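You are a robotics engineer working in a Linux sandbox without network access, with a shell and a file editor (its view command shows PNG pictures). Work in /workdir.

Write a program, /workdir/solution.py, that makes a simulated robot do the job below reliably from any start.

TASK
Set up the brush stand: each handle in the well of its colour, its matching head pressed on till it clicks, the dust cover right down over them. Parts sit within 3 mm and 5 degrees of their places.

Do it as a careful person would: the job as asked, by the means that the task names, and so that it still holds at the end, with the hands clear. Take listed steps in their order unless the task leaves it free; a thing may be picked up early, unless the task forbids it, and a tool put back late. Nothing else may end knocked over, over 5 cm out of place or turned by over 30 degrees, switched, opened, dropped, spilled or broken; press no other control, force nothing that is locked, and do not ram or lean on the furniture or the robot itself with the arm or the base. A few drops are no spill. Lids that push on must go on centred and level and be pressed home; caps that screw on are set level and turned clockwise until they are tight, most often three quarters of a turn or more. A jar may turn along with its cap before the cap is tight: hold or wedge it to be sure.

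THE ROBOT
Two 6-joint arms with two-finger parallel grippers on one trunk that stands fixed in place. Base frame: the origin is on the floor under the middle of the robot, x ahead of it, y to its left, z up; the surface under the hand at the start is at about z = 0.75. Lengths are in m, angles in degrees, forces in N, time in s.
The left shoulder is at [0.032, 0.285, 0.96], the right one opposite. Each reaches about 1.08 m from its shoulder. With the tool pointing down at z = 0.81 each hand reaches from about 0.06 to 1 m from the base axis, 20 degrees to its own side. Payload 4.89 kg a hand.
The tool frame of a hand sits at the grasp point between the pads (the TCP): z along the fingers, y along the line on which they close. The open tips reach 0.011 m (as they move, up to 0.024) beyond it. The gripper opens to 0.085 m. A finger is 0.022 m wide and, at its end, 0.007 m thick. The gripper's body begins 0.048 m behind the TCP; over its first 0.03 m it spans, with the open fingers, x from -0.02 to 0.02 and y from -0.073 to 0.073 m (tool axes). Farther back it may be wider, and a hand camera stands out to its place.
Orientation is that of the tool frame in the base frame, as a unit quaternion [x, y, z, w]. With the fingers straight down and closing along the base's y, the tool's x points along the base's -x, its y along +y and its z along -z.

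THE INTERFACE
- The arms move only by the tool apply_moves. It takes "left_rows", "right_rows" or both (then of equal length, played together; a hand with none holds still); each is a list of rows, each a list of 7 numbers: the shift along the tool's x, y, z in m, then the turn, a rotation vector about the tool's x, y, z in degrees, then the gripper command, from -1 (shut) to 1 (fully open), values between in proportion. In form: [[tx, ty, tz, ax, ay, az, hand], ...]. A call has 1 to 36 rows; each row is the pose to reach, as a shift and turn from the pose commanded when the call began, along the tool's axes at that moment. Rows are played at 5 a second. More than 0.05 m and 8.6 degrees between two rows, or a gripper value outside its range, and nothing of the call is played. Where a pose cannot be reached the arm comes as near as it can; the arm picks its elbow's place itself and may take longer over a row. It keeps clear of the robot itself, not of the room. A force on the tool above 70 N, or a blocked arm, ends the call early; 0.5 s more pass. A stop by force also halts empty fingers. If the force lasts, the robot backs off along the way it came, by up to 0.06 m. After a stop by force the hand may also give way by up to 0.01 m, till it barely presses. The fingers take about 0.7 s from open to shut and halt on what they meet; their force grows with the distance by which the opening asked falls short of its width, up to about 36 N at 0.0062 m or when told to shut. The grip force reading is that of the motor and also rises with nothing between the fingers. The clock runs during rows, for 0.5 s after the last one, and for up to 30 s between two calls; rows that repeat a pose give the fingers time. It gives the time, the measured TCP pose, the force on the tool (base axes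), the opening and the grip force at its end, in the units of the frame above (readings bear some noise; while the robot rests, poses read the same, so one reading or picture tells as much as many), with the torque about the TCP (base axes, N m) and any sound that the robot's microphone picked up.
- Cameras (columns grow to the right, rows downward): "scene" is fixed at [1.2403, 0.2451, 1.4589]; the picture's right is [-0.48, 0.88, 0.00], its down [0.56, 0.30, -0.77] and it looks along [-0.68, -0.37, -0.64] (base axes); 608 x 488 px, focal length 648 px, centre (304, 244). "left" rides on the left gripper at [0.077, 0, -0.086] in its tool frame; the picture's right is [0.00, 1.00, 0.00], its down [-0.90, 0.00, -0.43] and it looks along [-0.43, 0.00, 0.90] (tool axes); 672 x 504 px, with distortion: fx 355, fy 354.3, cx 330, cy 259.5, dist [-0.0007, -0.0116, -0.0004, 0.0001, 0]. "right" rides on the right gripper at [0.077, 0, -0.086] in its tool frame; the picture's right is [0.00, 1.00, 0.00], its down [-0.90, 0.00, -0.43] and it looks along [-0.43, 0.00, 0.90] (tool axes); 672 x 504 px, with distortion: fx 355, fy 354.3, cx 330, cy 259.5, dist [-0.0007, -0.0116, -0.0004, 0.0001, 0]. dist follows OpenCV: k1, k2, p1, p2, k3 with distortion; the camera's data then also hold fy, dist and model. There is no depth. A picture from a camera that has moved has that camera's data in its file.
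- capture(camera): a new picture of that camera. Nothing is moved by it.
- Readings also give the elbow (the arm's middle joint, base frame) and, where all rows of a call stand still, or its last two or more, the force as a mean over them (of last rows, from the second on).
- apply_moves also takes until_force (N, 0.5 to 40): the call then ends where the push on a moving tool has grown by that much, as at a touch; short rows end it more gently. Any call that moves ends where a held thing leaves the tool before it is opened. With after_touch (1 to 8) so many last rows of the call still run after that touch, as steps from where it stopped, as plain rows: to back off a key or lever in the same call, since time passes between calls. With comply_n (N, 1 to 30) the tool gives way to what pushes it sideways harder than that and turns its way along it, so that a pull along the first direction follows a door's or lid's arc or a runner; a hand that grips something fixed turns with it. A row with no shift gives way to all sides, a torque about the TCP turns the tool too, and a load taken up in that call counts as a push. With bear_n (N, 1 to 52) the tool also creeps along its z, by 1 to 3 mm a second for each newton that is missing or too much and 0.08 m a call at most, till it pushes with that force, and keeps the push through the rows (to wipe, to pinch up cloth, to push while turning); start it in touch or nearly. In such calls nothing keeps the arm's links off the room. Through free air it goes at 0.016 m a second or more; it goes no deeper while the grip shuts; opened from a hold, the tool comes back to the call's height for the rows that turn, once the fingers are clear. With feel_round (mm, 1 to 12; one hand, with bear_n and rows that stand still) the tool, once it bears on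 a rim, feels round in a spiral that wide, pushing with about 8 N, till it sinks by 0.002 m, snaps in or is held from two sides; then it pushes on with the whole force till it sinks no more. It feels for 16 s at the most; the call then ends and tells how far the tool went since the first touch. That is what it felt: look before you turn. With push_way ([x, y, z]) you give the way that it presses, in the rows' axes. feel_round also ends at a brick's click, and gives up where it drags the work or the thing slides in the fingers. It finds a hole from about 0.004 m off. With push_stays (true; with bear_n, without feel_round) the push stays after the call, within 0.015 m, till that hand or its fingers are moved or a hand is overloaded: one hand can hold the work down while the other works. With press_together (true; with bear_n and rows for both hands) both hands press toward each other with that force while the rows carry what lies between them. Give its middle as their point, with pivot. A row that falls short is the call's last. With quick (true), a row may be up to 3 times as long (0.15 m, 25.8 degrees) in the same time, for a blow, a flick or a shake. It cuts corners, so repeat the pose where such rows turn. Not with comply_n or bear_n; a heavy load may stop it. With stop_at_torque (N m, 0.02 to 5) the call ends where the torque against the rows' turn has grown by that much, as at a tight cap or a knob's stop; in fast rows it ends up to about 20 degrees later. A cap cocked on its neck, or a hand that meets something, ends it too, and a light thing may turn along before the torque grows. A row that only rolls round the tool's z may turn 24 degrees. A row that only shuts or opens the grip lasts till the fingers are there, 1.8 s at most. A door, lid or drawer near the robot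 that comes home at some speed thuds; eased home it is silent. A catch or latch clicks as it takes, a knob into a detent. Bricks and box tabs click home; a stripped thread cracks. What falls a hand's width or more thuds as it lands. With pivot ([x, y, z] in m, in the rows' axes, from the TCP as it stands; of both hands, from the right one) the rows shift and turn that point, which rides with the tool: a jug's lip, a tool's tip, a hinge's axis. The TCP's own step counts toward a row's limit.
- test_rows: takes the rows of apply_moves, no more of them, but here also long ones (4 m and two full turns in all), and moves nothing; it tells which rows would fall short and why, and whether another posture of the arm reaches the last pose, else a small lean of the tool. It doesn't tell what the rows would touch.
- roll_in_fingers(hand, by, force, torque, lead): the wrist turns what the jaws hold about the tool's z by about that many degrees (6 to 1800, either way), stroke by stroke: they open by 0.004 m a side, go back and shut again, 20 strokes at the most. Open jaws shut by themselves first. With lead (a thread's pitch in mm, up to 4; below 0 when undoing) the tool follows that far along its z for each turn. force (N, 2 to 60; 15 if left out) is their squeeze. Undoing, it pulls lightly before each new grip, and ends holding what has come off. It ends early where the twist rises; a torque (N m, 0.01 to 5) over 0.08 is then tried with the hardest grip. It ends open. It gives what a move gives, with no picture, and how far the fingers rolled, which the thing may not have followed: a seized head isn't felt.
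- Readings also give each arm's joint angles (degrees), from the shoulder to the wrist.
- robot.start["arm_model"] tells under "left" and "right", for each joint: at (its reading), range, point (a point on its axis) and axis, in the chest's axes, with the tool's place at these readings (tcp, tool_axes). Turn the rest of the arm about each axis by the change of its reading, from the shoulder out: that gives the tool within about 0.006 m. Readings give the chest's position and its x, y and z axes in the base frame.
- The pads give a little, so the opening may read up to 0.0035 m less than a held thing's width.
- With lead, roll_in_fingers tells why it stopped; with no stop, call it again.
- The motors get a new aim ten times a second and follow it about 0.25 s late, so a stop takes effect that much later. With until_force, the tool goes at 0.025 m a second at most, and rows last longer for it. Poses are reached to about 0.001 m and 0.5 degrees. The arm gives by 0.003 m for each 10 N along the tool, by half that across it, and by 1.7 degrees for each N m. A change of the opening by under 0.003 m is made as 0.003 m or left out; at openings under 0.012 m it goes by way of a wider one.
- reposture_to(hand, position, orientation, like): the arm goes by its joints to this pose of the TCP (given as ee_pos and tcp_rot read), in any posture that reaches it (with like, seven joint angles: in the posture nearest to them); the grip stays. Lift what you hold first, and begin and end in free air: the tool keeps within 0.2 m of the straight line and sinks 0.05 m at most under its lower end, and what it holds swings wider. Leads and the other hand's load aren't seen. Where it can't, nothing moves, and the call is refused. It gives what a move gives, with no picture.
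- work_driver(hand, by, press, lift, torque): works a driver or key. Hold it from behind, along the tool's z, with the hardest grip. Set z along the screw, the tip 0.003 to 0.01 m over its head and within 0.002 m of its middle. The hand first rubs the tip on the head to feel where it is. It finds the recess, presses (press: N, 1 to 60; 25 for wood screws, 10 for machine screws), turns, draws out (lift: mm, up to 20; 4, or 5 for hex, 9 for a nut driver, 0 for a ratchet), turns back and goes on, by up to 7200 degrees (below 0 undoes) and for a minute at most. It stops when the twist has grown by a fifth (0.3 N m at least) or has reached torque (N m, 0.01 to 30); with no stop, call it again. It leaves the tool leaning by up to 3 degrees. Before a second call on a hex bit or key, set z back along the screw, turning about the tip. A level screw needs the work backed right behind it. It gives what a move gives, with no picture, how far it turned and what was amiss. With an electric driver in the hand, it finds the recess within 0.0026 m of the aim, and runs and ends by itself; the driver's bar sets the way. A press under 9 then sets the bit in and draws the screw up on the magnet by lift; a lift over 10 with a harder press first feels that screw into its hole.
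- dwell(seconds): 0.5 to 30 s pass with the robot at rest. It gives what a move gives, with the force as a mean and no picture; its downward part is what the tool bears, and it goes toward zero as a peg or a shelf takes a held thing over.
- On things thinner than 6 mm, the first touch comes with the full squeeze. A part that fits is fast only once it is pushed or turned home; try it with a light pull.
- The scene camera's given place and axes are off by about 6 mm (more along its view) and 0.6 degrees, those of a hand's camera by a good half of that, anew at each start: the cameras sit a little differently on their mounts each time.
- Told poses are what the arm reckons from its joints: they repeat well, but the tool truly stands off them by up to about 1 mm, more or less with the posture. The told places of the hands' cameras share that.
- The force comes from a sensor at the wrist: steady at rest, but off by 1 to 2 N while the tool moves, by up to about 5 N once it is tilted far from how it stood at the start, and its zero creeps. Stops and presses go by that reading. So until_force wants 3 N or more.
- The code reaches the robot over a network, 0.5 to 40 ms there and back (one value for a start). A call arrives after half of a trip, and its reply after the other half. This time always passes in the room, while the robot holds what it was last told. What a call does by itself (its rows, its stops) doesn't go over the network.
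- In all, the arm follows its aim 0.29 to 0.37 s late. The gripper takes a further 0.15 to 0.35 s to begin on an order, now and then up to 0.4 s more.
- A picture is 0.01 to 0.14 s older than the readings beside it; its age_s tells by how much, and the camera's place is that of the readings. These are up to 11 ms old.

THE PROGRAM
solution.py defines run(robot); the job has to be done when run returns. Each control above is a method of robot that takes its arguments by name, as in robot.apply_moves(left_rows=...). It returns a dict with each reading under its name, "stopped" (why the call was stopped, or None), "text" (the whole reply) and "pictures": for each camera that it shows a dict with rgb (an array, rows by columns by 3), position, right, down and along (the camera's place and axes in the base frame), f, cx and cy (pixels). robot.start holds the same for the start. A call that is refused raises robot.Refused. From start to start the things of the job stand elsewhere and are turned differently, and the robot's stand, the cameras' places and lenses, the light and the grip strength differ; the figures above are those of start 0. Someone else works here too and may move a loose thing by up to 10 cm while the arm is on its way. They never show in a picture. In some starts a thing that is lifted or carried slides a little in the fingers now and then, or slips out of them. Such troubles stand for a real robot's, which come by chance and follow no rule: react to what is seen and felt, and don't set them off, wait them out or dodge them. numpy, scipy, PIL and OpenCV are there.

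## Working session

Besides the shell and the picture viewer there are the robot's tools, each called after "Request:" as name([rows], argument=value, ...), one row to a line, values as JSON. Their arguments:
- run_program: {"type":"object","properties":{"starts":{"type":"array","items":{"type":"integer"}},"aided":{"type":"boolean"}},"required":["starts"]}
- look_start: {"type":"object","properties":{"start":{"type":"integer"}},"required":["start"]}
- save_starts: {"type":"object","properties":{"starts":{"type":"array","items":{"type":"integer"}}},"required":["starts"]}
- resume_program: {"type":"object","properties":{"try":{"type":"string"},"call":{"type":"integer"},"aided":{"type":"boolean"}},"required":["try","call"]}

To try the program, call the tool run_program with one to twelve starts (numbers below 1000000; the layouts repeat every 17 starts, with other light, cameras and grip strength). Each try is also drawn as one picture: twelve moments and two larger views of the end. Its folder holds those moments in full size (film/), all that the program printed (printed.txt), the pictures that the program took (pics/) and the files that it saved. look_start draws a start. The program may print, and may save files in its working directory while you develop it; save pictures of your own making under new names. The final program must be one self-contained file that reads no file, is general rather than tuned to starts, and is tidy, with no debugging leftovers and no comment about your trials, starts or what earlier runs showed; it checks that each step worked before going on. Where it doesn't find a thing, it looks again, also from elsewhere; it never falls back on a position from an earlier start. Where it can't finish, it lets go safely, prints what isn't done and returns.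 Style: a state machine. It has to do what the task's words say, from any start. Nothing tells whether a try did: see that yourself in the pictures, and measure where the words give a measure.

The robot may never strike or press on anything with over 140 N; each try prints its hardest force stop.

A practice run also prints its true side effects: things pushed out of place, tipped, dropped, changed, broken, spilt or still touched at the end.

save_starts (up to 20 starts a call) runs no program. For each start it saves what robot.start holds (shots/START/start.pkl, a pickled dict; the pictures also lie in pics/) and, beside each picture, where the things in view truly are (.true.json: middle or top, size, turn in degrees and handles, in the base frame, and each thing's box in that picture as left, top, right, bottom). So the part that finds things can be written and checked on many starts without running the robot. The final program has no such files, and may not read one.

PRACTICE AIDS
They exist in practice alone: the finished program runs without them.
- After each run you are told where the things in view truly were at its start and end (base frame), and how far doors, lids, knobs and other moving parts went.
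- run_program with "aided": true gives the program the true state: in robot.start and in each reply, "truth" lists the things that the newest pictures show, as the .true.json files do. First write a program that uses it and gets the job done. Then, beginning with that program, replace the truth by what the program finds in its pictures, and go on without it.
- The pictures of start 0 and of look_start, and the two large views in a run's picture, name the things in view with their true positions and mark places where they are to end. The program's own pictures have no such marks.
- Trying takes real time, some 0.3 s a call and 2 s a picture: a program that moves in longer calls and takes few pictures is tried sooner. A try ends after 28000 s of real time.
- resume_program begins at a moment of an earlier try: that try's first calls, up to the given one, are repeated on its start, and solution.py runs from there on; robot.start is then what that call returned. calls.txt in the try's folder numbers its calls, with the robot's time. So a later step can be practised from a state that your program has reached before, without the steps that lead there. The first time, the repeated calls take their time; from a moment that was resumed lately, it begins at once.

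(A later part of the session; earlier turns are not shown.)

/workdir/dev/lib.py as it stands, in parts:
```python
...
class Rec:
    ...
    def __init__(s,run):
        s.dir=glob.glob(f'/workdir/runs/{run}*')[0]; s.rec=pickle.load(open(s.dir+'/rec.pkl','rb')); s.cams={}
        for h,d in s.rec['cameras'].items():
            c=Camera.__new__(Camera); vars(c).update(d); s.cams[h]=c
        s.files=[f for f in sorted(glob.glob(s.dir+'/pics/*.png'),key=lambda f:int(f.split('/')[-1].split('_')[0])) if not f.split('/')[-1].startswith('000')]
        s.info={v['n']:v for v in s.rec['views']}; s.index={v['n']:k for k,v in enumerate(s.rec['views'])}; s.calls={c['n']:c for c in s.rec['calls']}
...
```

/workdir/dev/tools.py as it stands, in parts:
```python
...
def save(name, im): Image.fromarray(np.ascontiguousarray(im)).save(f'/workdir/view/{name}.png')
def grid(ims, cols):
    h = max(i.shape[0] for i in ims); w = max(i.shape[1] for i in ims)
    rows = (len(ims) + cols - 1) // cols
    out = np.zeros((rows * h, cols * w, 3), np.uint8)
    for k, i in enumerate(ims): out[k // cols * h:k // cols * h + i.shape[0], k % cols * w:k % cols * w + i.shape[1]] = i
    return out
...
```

View /workdir/view/a.png

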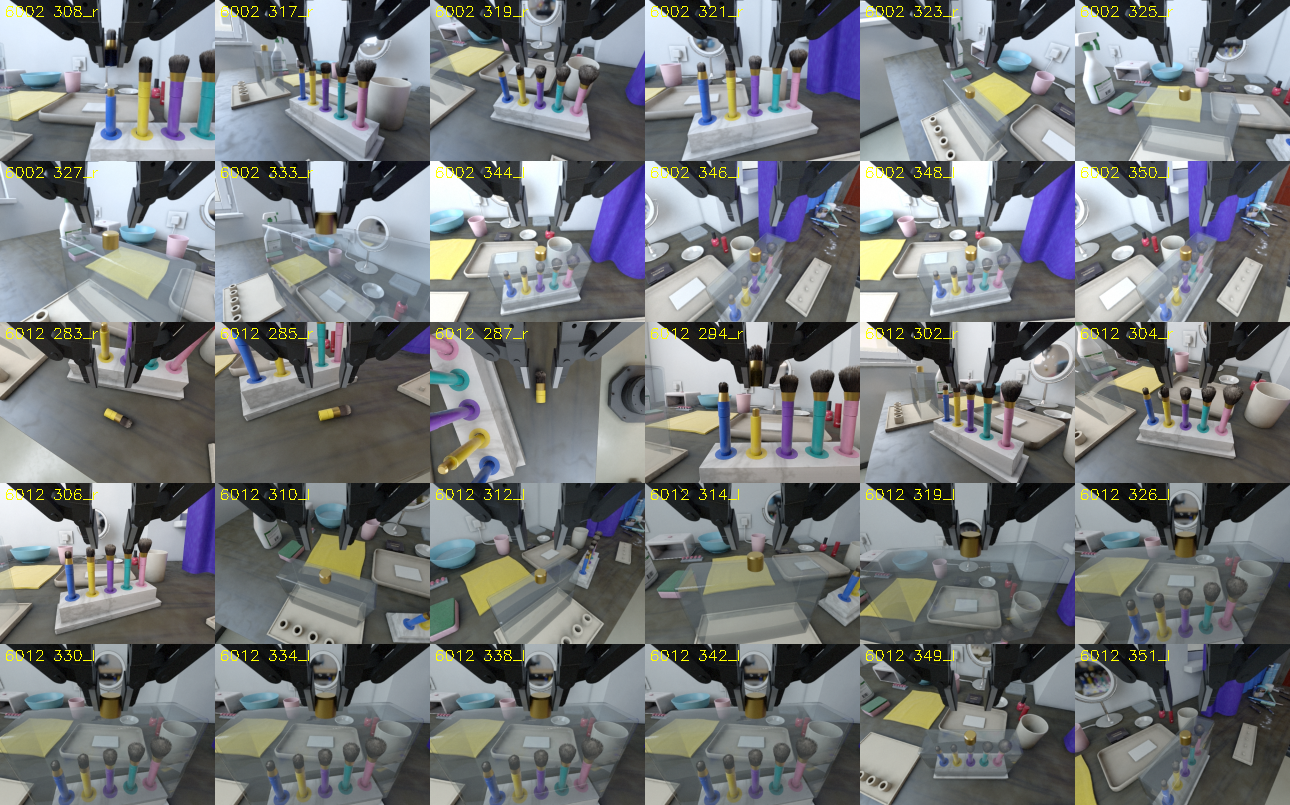

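Request:
run_program(starts=[6013,6014,6015,6016,6017,6018,6019,6020,6021,6022,6023,6024])

```text
start 6013: the program ran to its end; ended at 532 s after 243 calls; force stops 0; side effects: none; picture: runs/039_start6013/film.png
truly, at the start (base frame, m): brush stand middle [0.89, -0.021, 0.771], turned -91.0 degrees; brush handle middle [0.843, 0.227, 0.801], turned 86.0 degrees; brush handle middle [0.852, 0.353, 0.801], turned 86.0 degrees; brush handle middle [0.84, 0.186, 0.801], turned 86.0 degrees; brush handle middle [0.846, 0.269, 0.801], turned 86.0 degrees; brush handle middle [0.849, 0.311, 0.801], turned 86.0 degrees; dust cover middle [0.936, 0.263, 0.843], turned 86.0 degrees; powder brush head middle [0.859, -0.224, 0.788], turned 98.0 degrees; blusher brush head middle [0.827, -0.342, 0.766], turned -143.0 degrees; contour brush head middle [0.865, -0.266, 0.782], turned 98.0 degrees; blending brush head middle [0.853, -0.183, 0.781], turned 98.0 degrees; shader brush head middle [0.871, -0.308, 0.778], turned 98.0 degrees; brush head board middle [0.865, -0.266, 0.758], turned -82.0 degrees
truly, at the end (base frame, m): brush stand middle [0.89, -0.021, 0.771], turned -91.0 degrees; brush handle middle [0.892, 0.055, 0.805], turned 57.0 degrees; brush handle middle [0.891, 0.017, 0.805], turned 85.0 degrees; brush handle middle [0.89, -0.021, 0.805], turned 66.0 degrees; brush handle middle [0.889, -0.059, 0.805], turned 94.0 degrees; brush handle middle [0.888, -0.097, 0.805], turned 88.0 degrees; dust cover middle [0.89, -0.022, 0.847], turned 89.0 degrees; powder brush head middle [0.892, 0.055, 0.87], turned 82.0 degrees; blusher brush head middle [0.891, 0.017, 0.868], turned -162.0 degrees; contour brush head middle [0.89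, -0.021, 0.864], turned 88.0 degrees; blending brush head middle [0.889, -0.059, 0.863], turned 98.0 degrees; shader brush head middle [0.888, -0.097, 0.861], turned 51.0 degrees
truly, parts that move: top desk drawer slides from 0 (shut) to 343 (open) mm: 0 at the start, 0 to 0 on the way, 0 at the end; pencil drawer slides from 0 (shut) to 190 (open) mm: 68 at the start, 68 to 68 on the way, 68 at the end
The brush stand is set up.

start 6014: the program ran to its end; ended at 534 s after 242 calls; force stops 0; side effects: none; picture: runs/039_start6014/film.png
truly, at the start (base frame, m): brush stand middle [0.783, -0.062, 0.771], turned -93.0 degrees; brush handle middle [0.691, 0.168, 0.801], turned 83.0 degrees; brush handle middle [0.705, 0.293, 0.801], turned 83.0 degrees; brush handle middle [0.686, 0.126, 0.801], turned 83.0 degrees; brush handle middle [0.696, 0.209, 0.801], turned 83.0 degrees; brush handle middle [0.7, 0.251, 0.801], turned 83.0 degrees; dust cover middle [0.785, 0.199, 0.843], turned 83.0 degrees; powder brush head middle [0.668, -0.289, 0.788], turned 83.0 degrees; blusher brush head middle [0.653, -0.414, 0.785], turned 83.0 degrees; contour brush head middle [0.663, -0.331, 0.782], turned 83.0 degrees; blending brush head middle [0.722, -0.2, 0.757], turned 19.0 degrees; shader brush head middle [0.729, -0.335, 0.757], turned 149.0 degrees; brush head board middle [0.663, -0.331, 0.758], turned -97.0 degrees; handle board middle [0.745, 0.204, 0.765], turned -97.0 degrees; brush pot middle [0.915, -0.225, 0.798], turned -90.0 degrees; sponge middle [0.9, 0.43, 0.766]
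truly, at the end (base frame, m): brush stand middle [0.783, -0.062, 0.771], turned -93.0 degrees; brush handle middle [0.788, 0.013, 0.805], turned 83.0 degrees; brush handle middle [0.785, -0.025, 0.805], turned 83.0 degrees; brush handle middle [0.782, -0.062, 0.805], turned 83.0 degrees; brush handle middle [0.781, -0.1, 0.805], turned 92.0 degrees; brush handle middle [0.779, -0.138, 0.805], turned 91.0 degrees; dust cover middle [0.783, -0.062, 0.847], turned 87.0 degrees; powder brush head middle [0.788, 0.013, 0.87], turned 75.0 degrees; blusher brush head middle [0.785, -0.025, 0.867], turned 104.0 degrees; contour brush head middle [0.782, -0.062, 0.864], turned 74.0 degrees; blending brush head middle [0.781, -0.1, 0.863], turned 149.0 degrees; shader brush head middle [0.779, -0.138, 0.86], turned 171.0 degrees; brush head board middle [0.663, -0.331, 0.758], turned -97.0 degrees; pencil drawer middle [0.65, -0.609, 0.691], slid to 0.068 (shut 0.0, open 0.19); eyebrow pencil cap middle [0.755, -0.623, 0.755], turned 54.0 degrees
truly, parts that move: pencil drawer slides from 0 (shut) to 190 (open) mm: 68 at the start, 68 to 68 on the way, 68 at the end
The brush stand is set up.

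start 6015: the program ran to its end; ended at 649 s after 297 calls; force stops 0; side effects: none; picture: runs/039_start6015/film.png
truly, at the start (base frame, m): brush stand middle [0.832, -0.09, 0.771], turned -25.0 degrees; brush handle middle [0.789, 0.135, 0.801], turned 94.0 degrees; brush handle middle [0.779, 0.26, 0.801], turned 94.0 degrees; brush handle middle [0.792, 0.093, 0.801], turned 94.0 degrees; brush handle middle [0.786, 0.176, 0.801], turned 94.0 degrees; brush handle middle [0.782, 0.218, 0.801], turned 94.0 degrees; dust cover middle [0.875, 0.183, 0.843], turned 94.0 degrees; powder brush head middle [0.807, -0.274, 0.788], turned 74.0 degrees; blusher brush head middle [0.823, -0.464, 0.76], turned 137.0 degrees; contour brush head middle [0.795, -0.315, 0.782], turned 74.0 degrees; blending brush head middle [0.818, -0.234, 0.781], turned 74.0 degrees; shader brush head middle [0.782, -0.391, 0.765], turned -160.0 degrees; handle board middle [0.836, 0.18, 0.765], turned -86.0 degrees; brush head board middle [0.795, -0.315, 0.758], turned -106.0 degrees; eyebrow pencil cap middle [0.855, -0.623, 0.755], turned 54.0 degrees; pencil drawer middle [0.75, -0.609, 0.691], slid to 0.068 (shut 0.0, open 0.19)
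truly, at the end (base frame, m): brush stand middle [0.832, -0.09, 0.771], turned -25.0 degrees; brush handle middle [0.764, -0.058, 0.805], turned 146.0 degrees; brush handle middle [0.798, -0.074, 0.805], turned 99.0 degrees; brush handle middle [0.832, -0.09, 0.805], turned 147.0 degrees; brush handle middle [0.867, -0.107, 0.805], turned 157.0 degrees; brush handle middle [0.9, -0.123, 0.805], turned 61.0 degrees; dust cover middle [0.831, -0.09, 0.847], turned 155.0 degrees; powder brush head middle [0.764, -0.058, 0.87], turned 120.0 degrees; blusher brush head middle [0.798, -0.074, 0.867], turned -3.0 degrees; contour brush head middle [0.832, -0.09, 0.864], turned 136.0 degrees; blending brush head middle [0.867, -0.107, 0.864], turned 161.0 degrees; shader brush head middle [0.9, -0.123, 0.86], turned -19.0 degrees
truly, parts that move: pencil drawer slides from 0 (shut) to 190 (open) mm: 68 at the start, 68 to 68 on the way, 68 at the end; top desk drawer slides from 0 (shut) to 343 (open) mm: 0 at the start, 0 to 0 on the way, 0 at the end
Setback: the teal handle slipped out of the fingers
The brush stand is set up.

start 6016: the program ran to its end; ended at 582 s after 255 calls; force stops 0; side effects: none; picture: runs/039_start6016/film.png
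truly, at the start (base frame, m): brush stand middle [0.881, -0.139, 0.771], turned -89.0 degrees; brush handle middle [0.788, 0.108, 0.801], turned 107.0 degrees; brush handle middle [0.752, 0.228, 0.801], turned 107.0 degrees; brush handle middle [0.8, 0.067, 0.801], turned 107.0 degrees; brush handle middle [0.776, 0.148, 0.801], turned 107.0 degrees; brush handle middle [0.764, 0.188, 0.801], turned 107.0 degrees; dust cover middle [0.862, 0.174, 0.843], turned 107.0 degrees; powder brush head middle [0.808, -0.312, 0.768], turned -152.0 degrees; blusher brush head middle [0.797, -0.485, 0.785], turned 70.0 degrees; contour brush head middle [0.825, -0.406, 0.782], turned 70.0 degrees; blending brush head middle [0.785, -0.26, 0.757], turned 112.0 degrees; shader brush head middle [0.811, -0.445, 0.778], turned 70.0 degrees; brush head board middle [0.825, -0.406, 0.758], turned -110.0 degrees; handle board middle [0.824, 0.162, 0.765], turned -73.0 degrees
truly, at the end (base frame, m): brush stand middle [0.881, -0.139, 0.771], turned -89.0 degrees; brush handle middle [0.881, -0.064, 0.805], turned 77.0 degrees; brush handle middle [0.881, -0.102, 0.805], turned 106.0 degrees; brush handle middle [0.881, -0.139, 0.805], turned 78.0 degrees; brush handle middle [0.882, -0.178, 0.805], turned 87.0 degrees; brush handle middle [0.883, -0.216, 0.805], turned 86.0 degrees; dust cover middle [0.881, -0.14, 0.847], turned 91.0 degrees; powder brush head middle [0.88, -0.064, 0.87], turned -176.0 degrees; blusher brush head middle [0.881, -0.102, 0.868], turned 20.0 degrees; contour brush head middle [0.882, -0.139, 0.865], turned 71.0 degrees; blending brush head middle [0.882, -0.178, 0.863], turned 149.0 degrees; shader brush head middle [0.883, -0.216, 0.86], turned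 91.0 degrees
truly, parts that move: spray bottle trigger turns from 0 (shut) to 20 (open) degrees: -0 at the start, -0 to -0 on the way, -0 at the end; pencil drawer slides from 0 (shut) to 190 (open) mm: 68 at the start, 68 to 68 on the way, 68 at the end; top desk drawer slides from 0 (shut) to 343 (open) mm: 0 at the start, 0 to 0 on the way, 0 at the end
The brush stand is set up.

start 6017: the program ran to its end; ended at 541 s after 239 calls; force stops 0; side effects: none; picture: runs/039_start6017/film.png
truly, at the start (base frame, m): brush stand middle [0.901, -0.212, 0.771], turned -92.0 degrees; brush handle middle [0.784, 0.096, 0.801], turned 84.0 degrees; brush handle middle [0.796, 0.221, 0.801], turned 84.0 degrees; brush handle middle [0.78, 0.054, 0.801], turned 84.0 degrees; brush handle middle [0.788, 0.137, 0.801], turned 84.0 degrees; brush handle middle [0.792, 0.179, 0.801], turned 84.0 degrees; dust cover middle [0.878, 0.129, 0.843], turned 84.0 degrees; powder brush head middle [0.787, -0.335, 0.788], turned 97.0 degrees; blusher brush head middle [0.763, -0.482, 0.767], turned -142.0 degrees; contour brush head middle [0.792, -0.377, 0.782], turned 97.0 degrees; blending brush head middle [0.782, -0.294, 0.781], turned 97.0 degrees; shader brush head middle [0.817, -0.408, 0.766], turned -128.0 degrees; handle board middle [0.838, 0.132, 0.765], turned -96.0 degrees; brush head board middle [0.792, -0.377, 0.758], turned -83.0 degrees
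truly, at the end (base frame, m): brush stand middle [0.901, -0.212, 0.771], turned -92.0 degrees; brush handle middle [0.904, -0.136, 0.805], turned 85.0 degrees; brush handle middle [0.902, -0.174, 0.805], turned 85.0 degrees; brush handle middle [0.901, -0.212, 0.805], turned 85.0 degrees; brush handle middle [0.9, -0.25, 0.805], turned 92.0 degrees; brush handle middle [0.899, -0.288, 0.805], turned 92.0 degrees; dust cover middle [0.901, -0.212, 0.847], turned 89.0 degrees; powder brush head middle [0.904, -0.136, 0.87], turned 81.0 degrees; blusher brush head middle [0.902, -0.174, 0.867], turned -164.0 degrees; contour brush head middle [0.901, -0.212, 0.865], turned 87.0 degrees; blending brush head middle [0.9, -0.25, 0.864], turned 157.0 degrees; shader brush head middle [0.899, -0.288, 0.86], turned 144.0 degrees; brush head board middle [0.792, -0.377, 0.758], turned -83.0 degrees
truly, parts that move: spray bottle trigger turns from 0 (shut) to 20 (open) degrees: -0 at the start, -0 to -0 on the way, -0 at the end; pencil drawer slides from 0 (shut) to 190 (open) mm: 68 at the start, 68 to 68 on the way, 68 at the end
The brush stand is set up.

start 6018: the program ran to its end; ended at 524 s after 239 calls; force stops 0; side effects: none; picture: runs/039_start6018/film.png
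truly, at the start (base frame, m): brush stand middle [0.846, -0.128, 0.771], turned -91.0 degrees; brush handle middle [0.733, 0.1, 0.801], turned 98.0 degrees; brush handle middle [0.715, 0.224, 0.801], turned 98.0 degrees; brush handle middle [0.739, 0.058, 0.801], turned 98.0 degrees; brush handle middle [0.727, 0.141, 0.801], turned 98.0 degrees; brush handle middle [0.721, 0.183, 0.801], turned 98.0 degrees; dust cover middle [0.816, 0.154, 0.843], turned 98.0 degrees; powder brush head middle [0.717, -0.306, 0.788], turned 102.0 degrees; blusher brush head middle [0.743, -0.43, 0.785], turned 102.0 degrees; contour brush head middle [0.726, -0.348, 0.782], turned 102.0 degrees; blending brush head middle [0.708, -0.265, 0.781], turned 102.0 degrees; shader brush head middle [0.734, -0.389, 0.778], turned 102.0 degrees; brush head board middle [0.726, -0.348, 0.758], turned -78.0 degrees; handle board middle [0.777, 0.148, 0.765], turned -82.0 degrees; brush pot middle [0.965, -0.275, 0.798], turned -90.0 degrees
truly, at the end (base frame, m): brush stand middle [0.846, -0.128, 0.771], turned -91.0 degrees; brush handle middle [0.848, -0.052, 0.805], turned 79.0 degrees; brush handle middle [0.847, -0.09, 0.805], turned 99.0 degrees; brush handle middle [0.847, -0.128, 0.805], turned 78.0 degrees; brush handle middle [0.846, -0.166, 0.805], turned 87.0 degrees; brush handle middle [0.844, -0.204, 0.805], turned 89.0 degrees; dust cover middle [0.846, -0.128, 0.847], turned 88.0 degrees; powder brush head middle [0.849, -0.052, 0.87], turned 87.0 degrees; blusher brush head middle [0.848, -0.09, 0.868], turned 102.0 degrees; contour brush head middle [0.847, -0.128, 0.864], turned 82.0 degrees; blending brush head middle [0.846, -0.166, 0.863], turned 152.0 degrees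; shader brush head middle [0.844, -0.204, 0.86], turned 95.0 degrees; brush head board middle [0.726, -0.348, 0.758], turned -78.0 degrees
truly, parts that move: spray bottle trigger turns from 0 (shut) to 20 (open) degrees: -0 at the start, -0 to -0 on the way, -0 at the end; pencil drawer slides from 0 (shut) to 190 (open) mm: 68 at the start, 68 to 68 on the way, 68 at the end; top desk drawer slides from 0 (shut) to 343 (open) mm: 0 at the start, 0 to 0 on the way, 0 at the end
The brush stand is set up.

start 6019: the program ran to its end; ended at 587 s after 267 calls; force stops 0; side effects: none; picture: runs/039_start6019/film.png
truly, at the start (base frame, m): brush stand middle [0.895, -0.106, 0.771], turned 98.0 degrees; brush handle middle [0.776, 0.181, 0.801], turned 89.0 degrees; brush handle middle [0.779, 0.307, 0.801], turned 89.0 degrees; brush handle middle [0.775, 0.139, 0.801], turned 89.0 degrees; brush handle middle [0.777, 0.223, 0.801], turned 89.0 degrees; brush handle middle [0.778, 0.265, 0.801], turned 89.0 degrees; dust cover middle [0.867, 0.221, 0.843], turned 89.0 degrees; powder brush head middle [0.793, -0.223, 0.788], turned 90.0 degrees; blusher brush head middle [0.793, -0.349, 0.785], turned 90.0 degrees; contour brush head middle [0.793, -0.265, 0.782], turned 90.0 degrees; blending brush head middle [0.709, -0.191, 0.757], turned -11.0 degrees; shader brush head middle [0.753, -0.289, 0.757], turned -165.0 degrees; brush head board middle [0.793, -0.265, 0.758], turned -90.0 degrees; handle board middle [0.827, 0.222, 0.765], turned -91.0 degrees
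truly, at the end (base frame, m): brush stand middle [0.895, -0.106, 0.771], turned 98.0 degrees; brush handle middle [0.905, -0.181, 0.805], turned 85.0 degrees; brush handle middle [0.9, -0.144, 0.805], turned 58.0 degrees; brush handle middle [0.895, -0.106, 0.805], turned 85.0 degrees; brush handle middle [0.89, -0.068, 0.805], turned 82.0 degrees; brush handle middle [0.885, -0.03, 0.805], turned 85.0 degrees; dust cover middle [0.895, -0.106, 0.847], turned 97.0 degrees; powder brush head middle [0.905, -0.181, 0.87], turned 113.0 degrees; blusher brush head middle [0.9, -0.144, 0.867], turned 110.0 degrees; contour brush head middle [0.895, -0.106, 0.865], turned 86.0 degrees; blending brush head middle [0.89, -0.068, 0.863], turned -155.0 degrees; shader brush head middle [0.885, -0.031, 0.861], turned -145.0 degrees
truly, parts that move: spray bottle trigger turns from 0 (shut) to 20 (open) degrees: -0 at the start, -0 to -0 on the way, -0 at the end; pencil drawer slides from 0 (shut) to 190 (open) mm: 68 at the start, 68 to 68 on the way, 68 at the end; top desk drawer slides from 0 (shut) to 343 (open) mm: 0 at the start, 0 to 0 on the way, 0 at the end
Setback: the dust cover is not where it seemed to be
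The brush stand is set up.

start 6020: the program ran to its end; ended at 580 s after 259 calls; force stops 0; side effects: none; picture: runs/039_start6020/film.png
truly, at the start (base frame, m): brush stand middle [0.898, -0.156, 0.771], turned -94.0 degrees; brush handle middle [0.745, 0.118, 0.801], turned 88.0 degrees; brush handle middle [0.75, 0.244, 0.801], turned 88.0 degrees; brush handle middle [0.744, 0.076, 0.801], turned 88.0 degrees; brush handle middle [0.747, 0.16, 0.801], turned 88.0 degrees; brush handle middle [0.748, 0.202, 0.801], turned 88.0 degrees; dust cover middle [0.837, 0.157, 0.843], turned 88.0 degrees; powder brush head middle [0.769, -0.333, 0.788], turned 92.0 degrees; blusher brush head middle [0.795, -0.503, 0.766], turned -124.0 degrees; contour brush head middle [0.77, -0.375, 0.782], turned 92.0 degrees; blending brush head middle [0.807, -0.245, 0.757], turned 93.0 degrees; shader brush head middle [0.782, -0.41, 0.765], turned -13.0 degrees; handle board middle [0.797, 0.158, 0.765], turned -92.0 degrees
truly, at the end (base frame, m): brush stand middle [0.898, -0.156, 0.771], turned -94.0 degrees; brush handle middle [0.903, -0.08, 0.805], turned 82.0 degrees; brush handle middle [0.901, -0.117, 0.805], turned 84.0 degrees; brush handle middle [0.898, -0.156, 0.805], turned 69.0 degrees; brush handle middle [0.896, -0.194, 0.805], turned 76.0 degrees; brush handle middle [0.893, -0.232, 0.805], turned 86.0 degrees; dust cover middle [0.898, -0.156, 0.847], turned 86.0 degrees; powder brush head middle [0.903, -0.08, 0.87], turned 79.0 degrees; blusher brush head middle [0.901, -0.118, 0.868], turned 152.0 degrees; contour brush head middle [0.899, -0.156, 0.865], turned 73.0 degrees; blending brush head middle [0.896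, -0.194, 0.864], turned 145.0 degrees; shader brush head middle [0.893, -0.232, 0.86], turned 163.0 degrees; brush head board middle [0.77, -0.375, 0.758], turned -88.0 degrees
truly, parts that move: spray bottle trigger turns from 0 (shut) to 20 (open) degrees: -0 at the start, -0 to -0 on the way, -0 at the end; pencil drawer slides from 0 (shut) to 190 (open) mm: 68 at the start, 68 to 68 on the way, 68 at the end; top desk drawer slides from 0 (shut) to 343 (open) mm: 0 at the start, 0 to 0 on the way, 0 at the end
The brush stand is set up.

start 6021: the program ran to its end; ended at 532 s after 240 calls; force stops 0; side effects: none; picture: runs/039_start6021/film.png
truly, at the start (base frame, m): brush stand middle [0.892, -0.142, 0.771], turned 98.0 degrees; brush handle middle [0.74, 0.181, 0.801], turned 86.0 degrees; brush handle middle [0.748, 0.307, 0.801], turned 86.0 degrees; brush handle middle [0.737, 0.139, 0.801], turned 86.0 degrees; brush handle middle [0.743, 0.223, 0.801], turned 86.0 degrees; brush handle middle [0.746, 0.265, 0.801], turned 86.0 degrees; dust cover middle [0.833, 0.217, 0.843], turned 86.0 degrees; powder brush head middle [0.769, -0.231, 0.788], turned 101.0 degrees; blusher brush head middle [0.793, -0.355, 0.785], turned 101.0 degrees; contour brush head middle [0.777, -0.272, 0.782], turned 101.0 degrees; blending brush head middle [0.761, -0.19, 0.781], turned 101.0 degrees; shader brush head middle [0.84, -0.337, 0.757], turned 129.0 degrees; handle board middle [0.793, 0.22, 0.765], turned -94.0 degrees
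truly, at the end (base frame, m): brush stand middle [0.892, -0.142, 0.771], turned 98.0 degrees; brush handle middle [0.902, -0.217, 0.805], turned 87.0 degrees; brush handle middle [0.897, -0.179, 0.805], turned 74.0 degrees; brush handle middle [0.892, -0.142, 0.805], turned 84.0 degrees; brush handle middle [0.887, -0.104, 0.805], turned 68.0 degrees; brush handle middle [0.882, -0.067, 0.805], turned 67.0 degrees; dust cover middle [0.892, -0.143, 0.847], turned 98.0 degrees; powder brush head middle [0.902, -0.217, 0.87], turned 125.0 degrees; blusher brush head middle [0.897, -0.179, 0.867], turned 108.0 degrees; contour brush head middle [0.892, -0.142, 0.864], turned 89.0 degrees; blending brush head middle [0.886, -0.104, 0.864], turned 170.0 degrees; shader brush head middle [0.882, -0.067, 0.861], turned -43.0 degrees
truly, parts that move: pencil drawer slides from 0 (shut) to 190 (open) mm: 68 at the start, 68 to 68 on the way, 68 at the end; top desk drawer slides from 0 (shut) to 343 (open) mm: 0 at the start, 0 to 0 on the way, 0 at the end
The brush stand is set up.

start 6022: the program ran to its end; ended at 562 s after 263 calls; force stops 0; side effects: none; picture: runs/039_start6022/film.png
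truly, at the start (base frame, m): brush stand middle [0.752, 0.07, 0.771], turned -86.0 degrees; brush handle middle [0.639, 0.321, 0.801], turned 99.0 degrees; brush handle middle [0.618, 0.445, 0.801], turned 99.0 degrees; brush handle middle [0.645, 0.279, 0.801], turned 99.0 degrees; brush handle middle [0.632, 0.362, 0.801], turned 99.0 degrees; brush handle middle [0.625, 0.403, 0.801], turned 99.0 degrees; dust cover middle [0.721, 0.376, 0.843], turned 99.0 degrees; powder brush head middle [0.635, -0.161, 0.788], turned 102.0 degrees; blusher brush head middle [0.661, -0.285, 0.785], turned 102.0 degrees; contour brush head middle [0.644, -0.202, 0.782], turned 102.0 degrees; blending brush head middle [0.664, -0.047, 0.757], turned 117.0 degrees; shader brush head middle [0.652, -0.244, 0.778], turned 102.0 degrees; handle board middle [0.681, 0.37, 0.765], turned -81.0 degrees; brush head board middle [0.644, -0.202, 0.758], turned -78.0 degrees; brush pot middle [0.865, -0.075, 0.798], turned -90.0 degrees
truly, at the end (base frame, m): brush stand middle [0.752, 0.07, 0.771], turned -86.0 degrees; brush handle middle [0.747, 0.146, 0.805], turned 85.0 degrees; brush handle middle [0.749, 0.108, 0.805], turned 55.0 degrees; brush handle middle [0.752, 0.07, 0.805], turned 75.0 degrees; brush handle middle [0.754, 0.032, 0.805], turned 95.0 degrees; brush handle middle [0.757, -0.006, 0.805], turned 83.0 degrees; dust cover middle [0.752, 0.071, 0.847], turned 94.0 degrees; powder brush head middle [0.747, 0.146, 0.87], turned 100.0 degrees; blusher brush head middle [0.749, 0.108, 0.868], turned 108.0 degrees; contour brush head middle [0.752, 0.07, 0.865], turned 77.0 degrees; blending brush head middle [0.754, 0.032, 0.864], turned -169.0 degrees; shader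 brush head middle [0.757, -0.006, 0.86], turned 105.0 degrees; handle board middle [0.681, 0.37, 0.765], turned -81.0 degrees; eyebrow pencil cap middle [0.705, -0.473, 0.755], turned 54.0 degrees; eyeliner brush middle [0.704, -0.567, 0.753], turned -37.0 degrees; pencil drawer middle [0.6, -0.459, 0.691], slid to 0.068 (shut 0.0, open 0.19)
truly, parts that move: pencil drawer slides from 0 (shut) to 190 (open) mm: 68 at the start, 68 to 68 on the way, 68 at the end; top desk drawer slides from 0 (shut) to 343 (open) mm: 0 at the start, 0 to 0 on the way, 0 at the end
The brush stand is set up.

start 6023: the program ran to its end; ended at 1187 s after 679 calls; force stops 0; side effects: none; picture: runs/039_start6023/film.png
truly, at the start (base frame, m): brush stand middle [0.801, -0.123, 0.771], turned -84.0 degrees; brush handle middle [0.719, 0.111, 0.801], turned 87.0 degrees; brush handle middle [0.727, 0.236, 0.801], turned 87.0 degrees; brush handle middle [0.717, 0.069, 0.801], turned 87.0 degrees; brush handle middle [0.722, 0.153, 0.801], turned 87.0 degrees; brush handle middle [0.724, 0.194, 0.801], turned 87.0 degrees; dust cover middle [0.812, 0.147, 0.843], turned 87.0 degrees; powder brush head middle [0.727, -0.348, 0.788], turned 85.0 degrees; blusher brush head middle [0.715, -0.474, 0.785], turned 85.0 degrees; contour brush head middle [0.723, -0.39, 0.782], turned 85.0 degrees; blending brush head middle [0.731, -0.307, 0.781], turned 85.0 degrees; shader brush head middle [0.719, -0.432, 0.778], turned 85.0 degrees; brush head board middle [0.723, -0.39, 0.758], turned -95.0 degrees; handle board middle [0.772, 0.15, 0.765], turned -93.0 degrees; curtain middle [0.956, -0.54, 1.209], its own corners [[0.998, -0.406, 0.77], [1.039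, -0.706, 0.767], [1.04, -0.76, 1.9], [1.009, -0.35, 1.9]], 5% lying open; eyebrow pencil cap middle [0.805, -0.673, 0.755], turned 54.0 degrees
truly, at the end (base frame, m): brush stand middle [0.801, -0.123, 0.771], turned -84.0 degrees; brush handle middle [0.794, -0.047, 0.805], turned 81.0 degrees; brush handle middle [0.797, -0.085, 0.805], turned 96.0 degrees; brush handle middle [0.801, -0.122, 0.805], turned 82.0 degrees; brush handle middle [0.805, -0.161, 0.805], turned 102.0 degrees; brush handle middle [0.808, -0.198, 0.805], turned 96.0 degrees; dust cover middle [0.768, 0.428, 0.835], turned 90.0 degrees; powder brush head middle [0.794, -0.047, 0.87], turned 90.0 degrees; blusher brush head middle [0.794, -0.104, 0.817], turned -110.0 degrees; contour brush head middle [0.801, -0.122, 0.865], turned 73.0 degrees; blending brush head middle [0.805, -0.161, 0.863], turned 161.0 degrees; shader brush head middle [0.808, -0.198, 0.861], turned 104.0 degrees; brush head board middle [0.723, -0.391, 0.758], turned -95.0 degrees
truly, parts that move: top desk drawer slides from 0 (shut) to 343 (open) mm: 0 at the start, 0 to 0 on the way, 0 at the end; pencil drawer slides from 0 (shut) to 190 (open) mm: 68 at the start, 68 to 68 on the way, 68 at the end; spray bottle trigger turns from 0 (shut) to 20 (open) degrees: -0 at the start, -0 to -0 on the way, -0 at the end
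Setback: the teal head has swung round in the fingers
Setback: the teal head slipped out of the fingers
Setback: the teal head is not where it was seen
Setback: not in sight: teal head
Setback: not in sight: teal head
Setback: not in sight: teal head
Setback: not in sight: teal head
Setback: not in sight: teal head
Not in place: teal head, dust cover

start 6024: the program ran to its end; ended at 586 s after 268 calls; force stops 0; side effects: none; picture: runs/039_start6024/film.png
truly, at the start (base frame, m): brush stand middle [0.89, 0.022, 0.771], turned -88.0 degrees; brush handle middle [0.79, 0.222, 0.801], turned 91.0 degrees; brush handle middle [0.789, 0.348, 0.801], turned 91.0 degrees; brush handle middle [0.791, 0.18, 0.801], turned 91.0 degrees; brush handle middle [0.79, 0.264, 0.801], turned 91.0 degrees; brush handle middle [0.789, 0.306, 0.801], turned 91.0 degrees; dust cover middle [0.88, 0.265, 0.843], turned 91.0 degrees; powder brush head middle [0.796, -0.188, 0.788], turned 91.0 degrees; blusher brush head middle [0.798, -0.314, 0.785], turned 91.0 degrees; contour brush head middle [0.796, -0.23, 0.782], turned 91.0 degrees; blending brush head middle [0.749, -0.147, 0.757], turned -173.0 degrees; shader brush head middle [0.779, -0.267, 0.765], turned -87.0 degrees; brush head board middle [0.796, -0.23, 0.758], turned -89.0 degrees
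truly, at the end (base frame, m): brush stand middle [0.89, 0.022, 0.771], turned -88.0 degrees; brush handle middle [0.887, 0.098, 0.805], turned 114.0 degrees; brush handle middle [0.889, 0.06, 0.805], turned 94.0 degrees; brush handle middle [0.89, 0.022, 0.805], turned 81.0 degrees; brush handle middle [0.892, -0.016, 0.805], turned 81.0 degrees; brush handle middle [0.893, -0.054, 0.805], turned 57.0 degrees; dust cover middle [0.89, 0.022, 0.847], turned 92.0 degrees; powder brush head middle [0.887, 0.098, 0.87], turned 98.0 degrees; blusher brush head middle [0.889, 0.06, 0.868], turned 101.0 degrees; contour brush head middle [0.89, 0.022, 0.865], turned 97.0 degrees; blending brush head middle [0.892, -0.016, 0.863], turned 153.0 degrees; shader brush head middle [0.893, -0.054, 0.861], turned 166.0 degrees
truly, parts that move: pencil drawer slides from 0 (shut) to 190 (open) mm: 68 at the start, 68 to 68 on the way, 68 at the end; top desk drawer slides from 0 (shut) to 343 (open) mm: 0 at the start, 0 to 0 on the way, 0 at the end
The brush stand is set up.
```

```bash
cd /workdir/dev; python3 - <<'E'
from tools import *
import glob
d='/workdir/runs/039_start6023'
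fs=sorted(glob.glob(d+'/pics/*.png'),key=lambda f:int(f.split('/')[-1].split('_')[0]))
print([f.split('/')[-1][:5] for f in fs][40:110])
ims=[]
for f in fs[46:76]:
    im=np.array(Image.open(f).convert('RGB'))[::-1,::-1]
    im=np.ascontiguousarray(cv2.resize((255*(im/255.)**.7).astype(np.uint8),None,fx=.33,fy=.33,interpolation=cv2.INTER_AREA)); cv2.putText(im,f.split('/')[-1][:5],(4,16),0,.5,(255,255,0),1); ims.append(im)
save('a',grid(ims,6))
E
```

```text
['132_r', '134_r', '140_r', '147_r', '149_r', '151_r', '154_r', '156_r', '158_r', '164_r', '173_r', '175_r', '177_r', '183_r', '192_r', '195_r', '197_r', '202_r', '212_r', '215_r', '217_r', '222_r', '228_r', '230_r', '232_r', '234_r', '236_r', '238_r', '241_r', '243_r', '245_r', '247_r', '249_r', '251_r', '253_r', '255_r', '258_r', '261_l', '263_l', '265_l', '268_r', '270_r', '273_r', '275_r', '277_r', '279_r', '281_r', '283_r', '285_r', '287_r', '290_r', '292_r', '294_r', '296_r', '298_r', '300_r', '302_r', '304_r', '310_r', '319_r', '321_r', '323_r', '325_r', '327_r', '329_r', '331_r', '334_r', '336_r', '339_r', '341_r']
```

View /workdir/view/a.png

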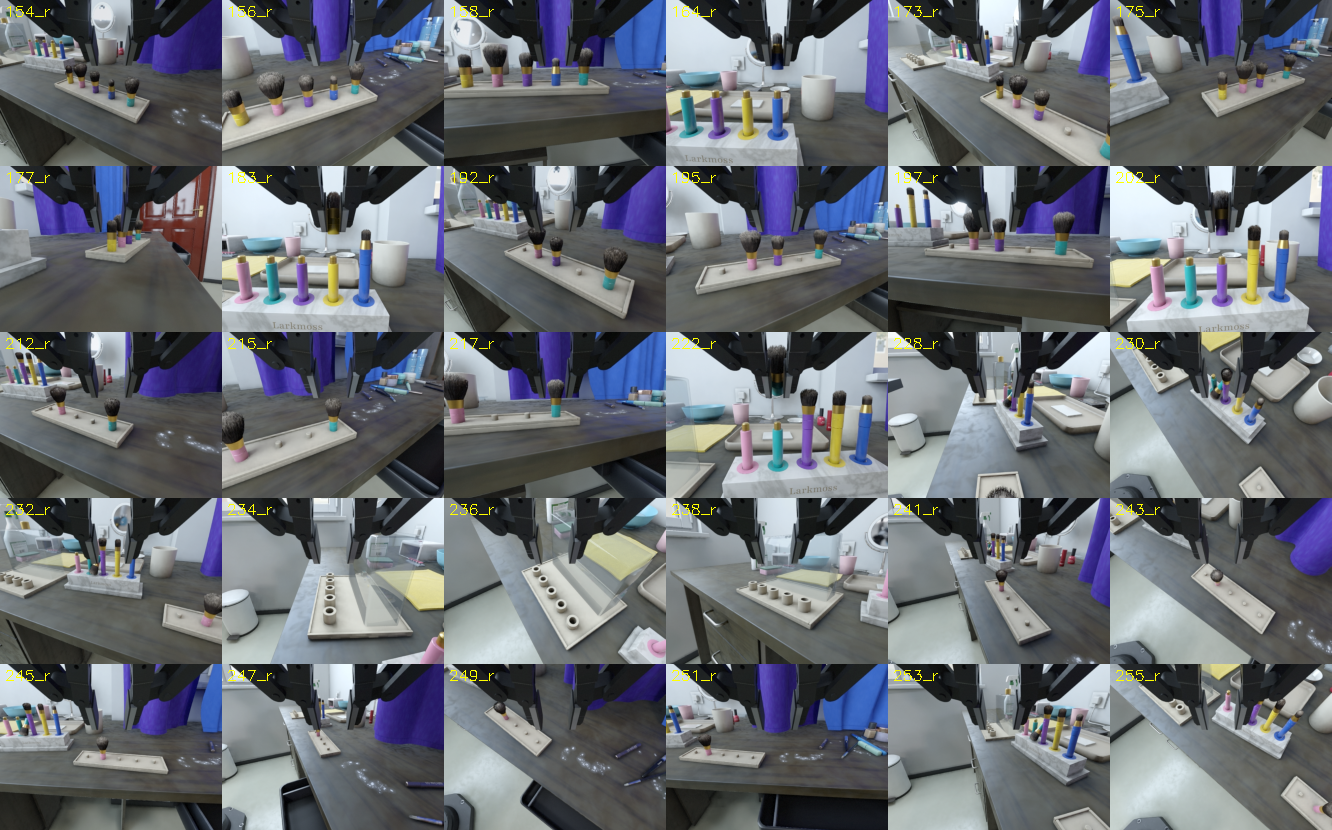

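```bash
cd /workdir/dev; sed -n 186,200p ../runs/039_start6023/calls.txt; grep -n "def swing_in_fingers" -A32 p40_rods.py; python3 - <<'E'
from tools import *
import glob
d='/workdir/runs/039_start6023'
ims=[]
for n,box in ((222,(230,130,440,400)),(230,None),(232,None),(283,None),(285,None),(287,None)):
    im=np.array(Image.open(f'{d}/pics/{n}_right.png').convert('RGB'))[::-1,::-1]
    im=(255*(im/255.)**.6).astype(np.uint8)
    im=cv2.resize(im[20:230,200:480],(448,336),interpolation=cv2.INTER_CUBIC) if box else cv2.resize(im,(448,336),interpolation=cv2.INTER_AREA)
    im=np.ascontiguousarray(im); cv2.putText(im,str(n),(4,16),0,.5,(255,255,0),1); ims.append(im)
save('a',grid(ims,3))
E
```

```text
186 384.0 s apply_moves
187 384.0 s capture
188 386.4 s apply_moves
189 390.6 s apply_moves
190 392.6 s apply_moves
191 395.5 s apply_moves
192 395.5 s capture
193 398.1 s apply_moves
194 398.1 s capture
195 400.6 s apply_moves
196 400.6 s capture
197 404.1 s apply_moves
198 404.1 s capture
199 406.4 s apply_moves
200 406.4 s capture
```

View /workdir/view/a.png

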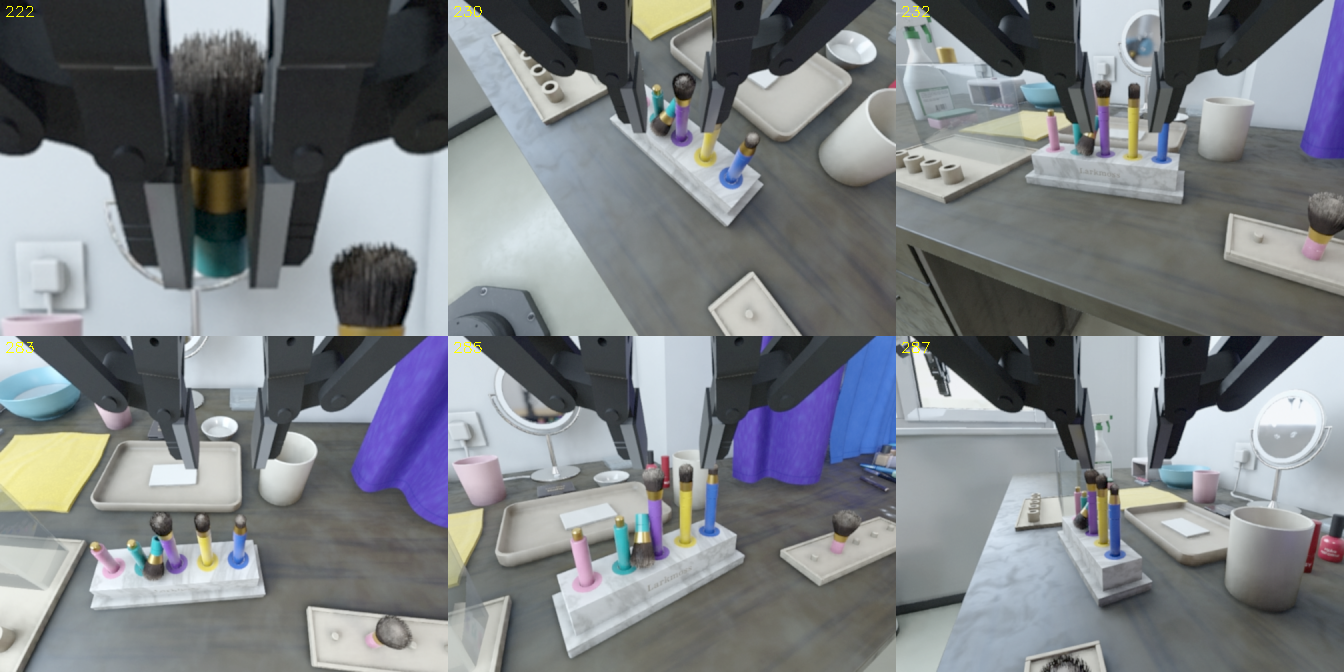

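```bash
cd /workdir/dev; grep -n "def swing_in_fingers" p*.py; awk '/^def swing_in_fingers/,/^def [a-z_]*\(/{print}' p4*.py | head -5; python3 - <<'E'
import re,glob
s=''.join(open(f).read() for f in sorted(glob.glob('p[34]*.py')))
for name in ('swing_in_fingers',):
    i=s.index('def '+name); print(s[i:s.index('\n\n\n',i)])
E
cat t_held2.py; cat ../runs/039_start6023/pics/222_right.json | tr -d '\n ' | cut -c1-600; echo; ls ../runs/039_start6023/film
```

```text
p45_boxes.py:205:def swing_in_fingers(view, rod):
def swing_in_fingers(view, rod):
def swing_in_fingers(view, rod):
    """By how many degrees the picture shows a held head to have swung away from the given place.

    It is in shadow there, so only the purity of its colours is used, which tells the rims of sleeve and ferrule."""
    shape, value = rod.shape, view.hsv()[2] + 0.04
    own, gold = view.strength(shape.colour) / value, view.strength("gold") / value
    swings, slides = np.arange(-70, 71, 5.0), np.arange(-0.01, 0.0101, 0.0005)
    axes = Rot.from_rotvec(np.outer(swings, view.rotation[:, 1]), degrees=True).apply(rod.axis)[:, None]
    bases = rod.at(shape.body_end / 2 + slides)[:, None, None] - shape.body_end / 2 * axes
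    angles, scores = np.radians(np.linspace(-60, 60, 13))[:, None], -np.abs(swings) / 1000
    for s, radius, image in [(0.0, shape.radius, -own), (shape.body_end, shape.radius, own - gold),
                             (shape.gold_end, shape.gold_radius, gold)]:
        toward, side, _ = facing(view.eye, bases, axes, s)
        toward = np.where((s == 0) & (dot(view.eye - bases, axes) < 0), -toward, toward)
        rim = bases + s * axes + radius * (np.cos(angles) * toward + np.sin(angles) * side)
        before, after = (sample(image, view.project(rim + step * rod.axis)) for step in (-0.0006, 0.0006))
        contrast = (before - after).mean(axis=-1)
        scores = scores + np.maximum(contrast, 0.95 * cv2.dilate(contrast, np.ones((5, 1))))
    return abs(swings[np.argmax(scores.max(axis=0))])
from lib import *
A=[]
for d in sorted(glob.glob('/workdir/runs/01[3-8]_*')+glob.glob('/workdir/runs/02[02-9]_*')):
    try: r=Rec(d.split('/')[-1])
    except Exception: continue
    for n in r.of('carry','head')+r.of('put_in','head'):
        if not r.info[n]['load']: continue
        v=r[n]; rod=load_at(v).rod.carried(v.position,v.rotation); t=v.info['truth'].get(key_of(rod.shape))
        if t and angle_between(rod.axis,UP)<5: A.append((swing_in_fingers(v,rod),t['tilt'],d[-14:],n))
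print(len(A),sorted(A)[-6:])
r=Rec('022_start3004'); n=[n for n in r.of('carry','head') if r.info[n]['part'][1]=='teal'][0]; v=r[n]; rod=load_at(v).rod.carried(v.position,v.rotation)
v.rgb=np.array(Image.open('/workdir/runs/021_start3004/pics/229_right.png').convert('RGB')); print('BAD',swing_in_fingers(v,rod))
{"position":[0.6645,-0.0851,0.8856],"right":[-0.0057,1.0,0.0029],"down":[0.1618,-0.0019,0.9868],"along":[0.9868,0.0061,-0.1618],"f":355.0,"cx":330.0,"cy":259.5,"fy":354.3,"dist":[-0.0007,-0.0116,-0.0004,0.0001,0],"model":"radial","age_s":0.126}

00_0s.png
01_39s.png
02_77s.png
03_121s.png
04_190s.png
05_277s.png
06_391s.png
07_539s.png
08_739s.png
09_865s.png
10_1015s.png
11_1187s.png
```

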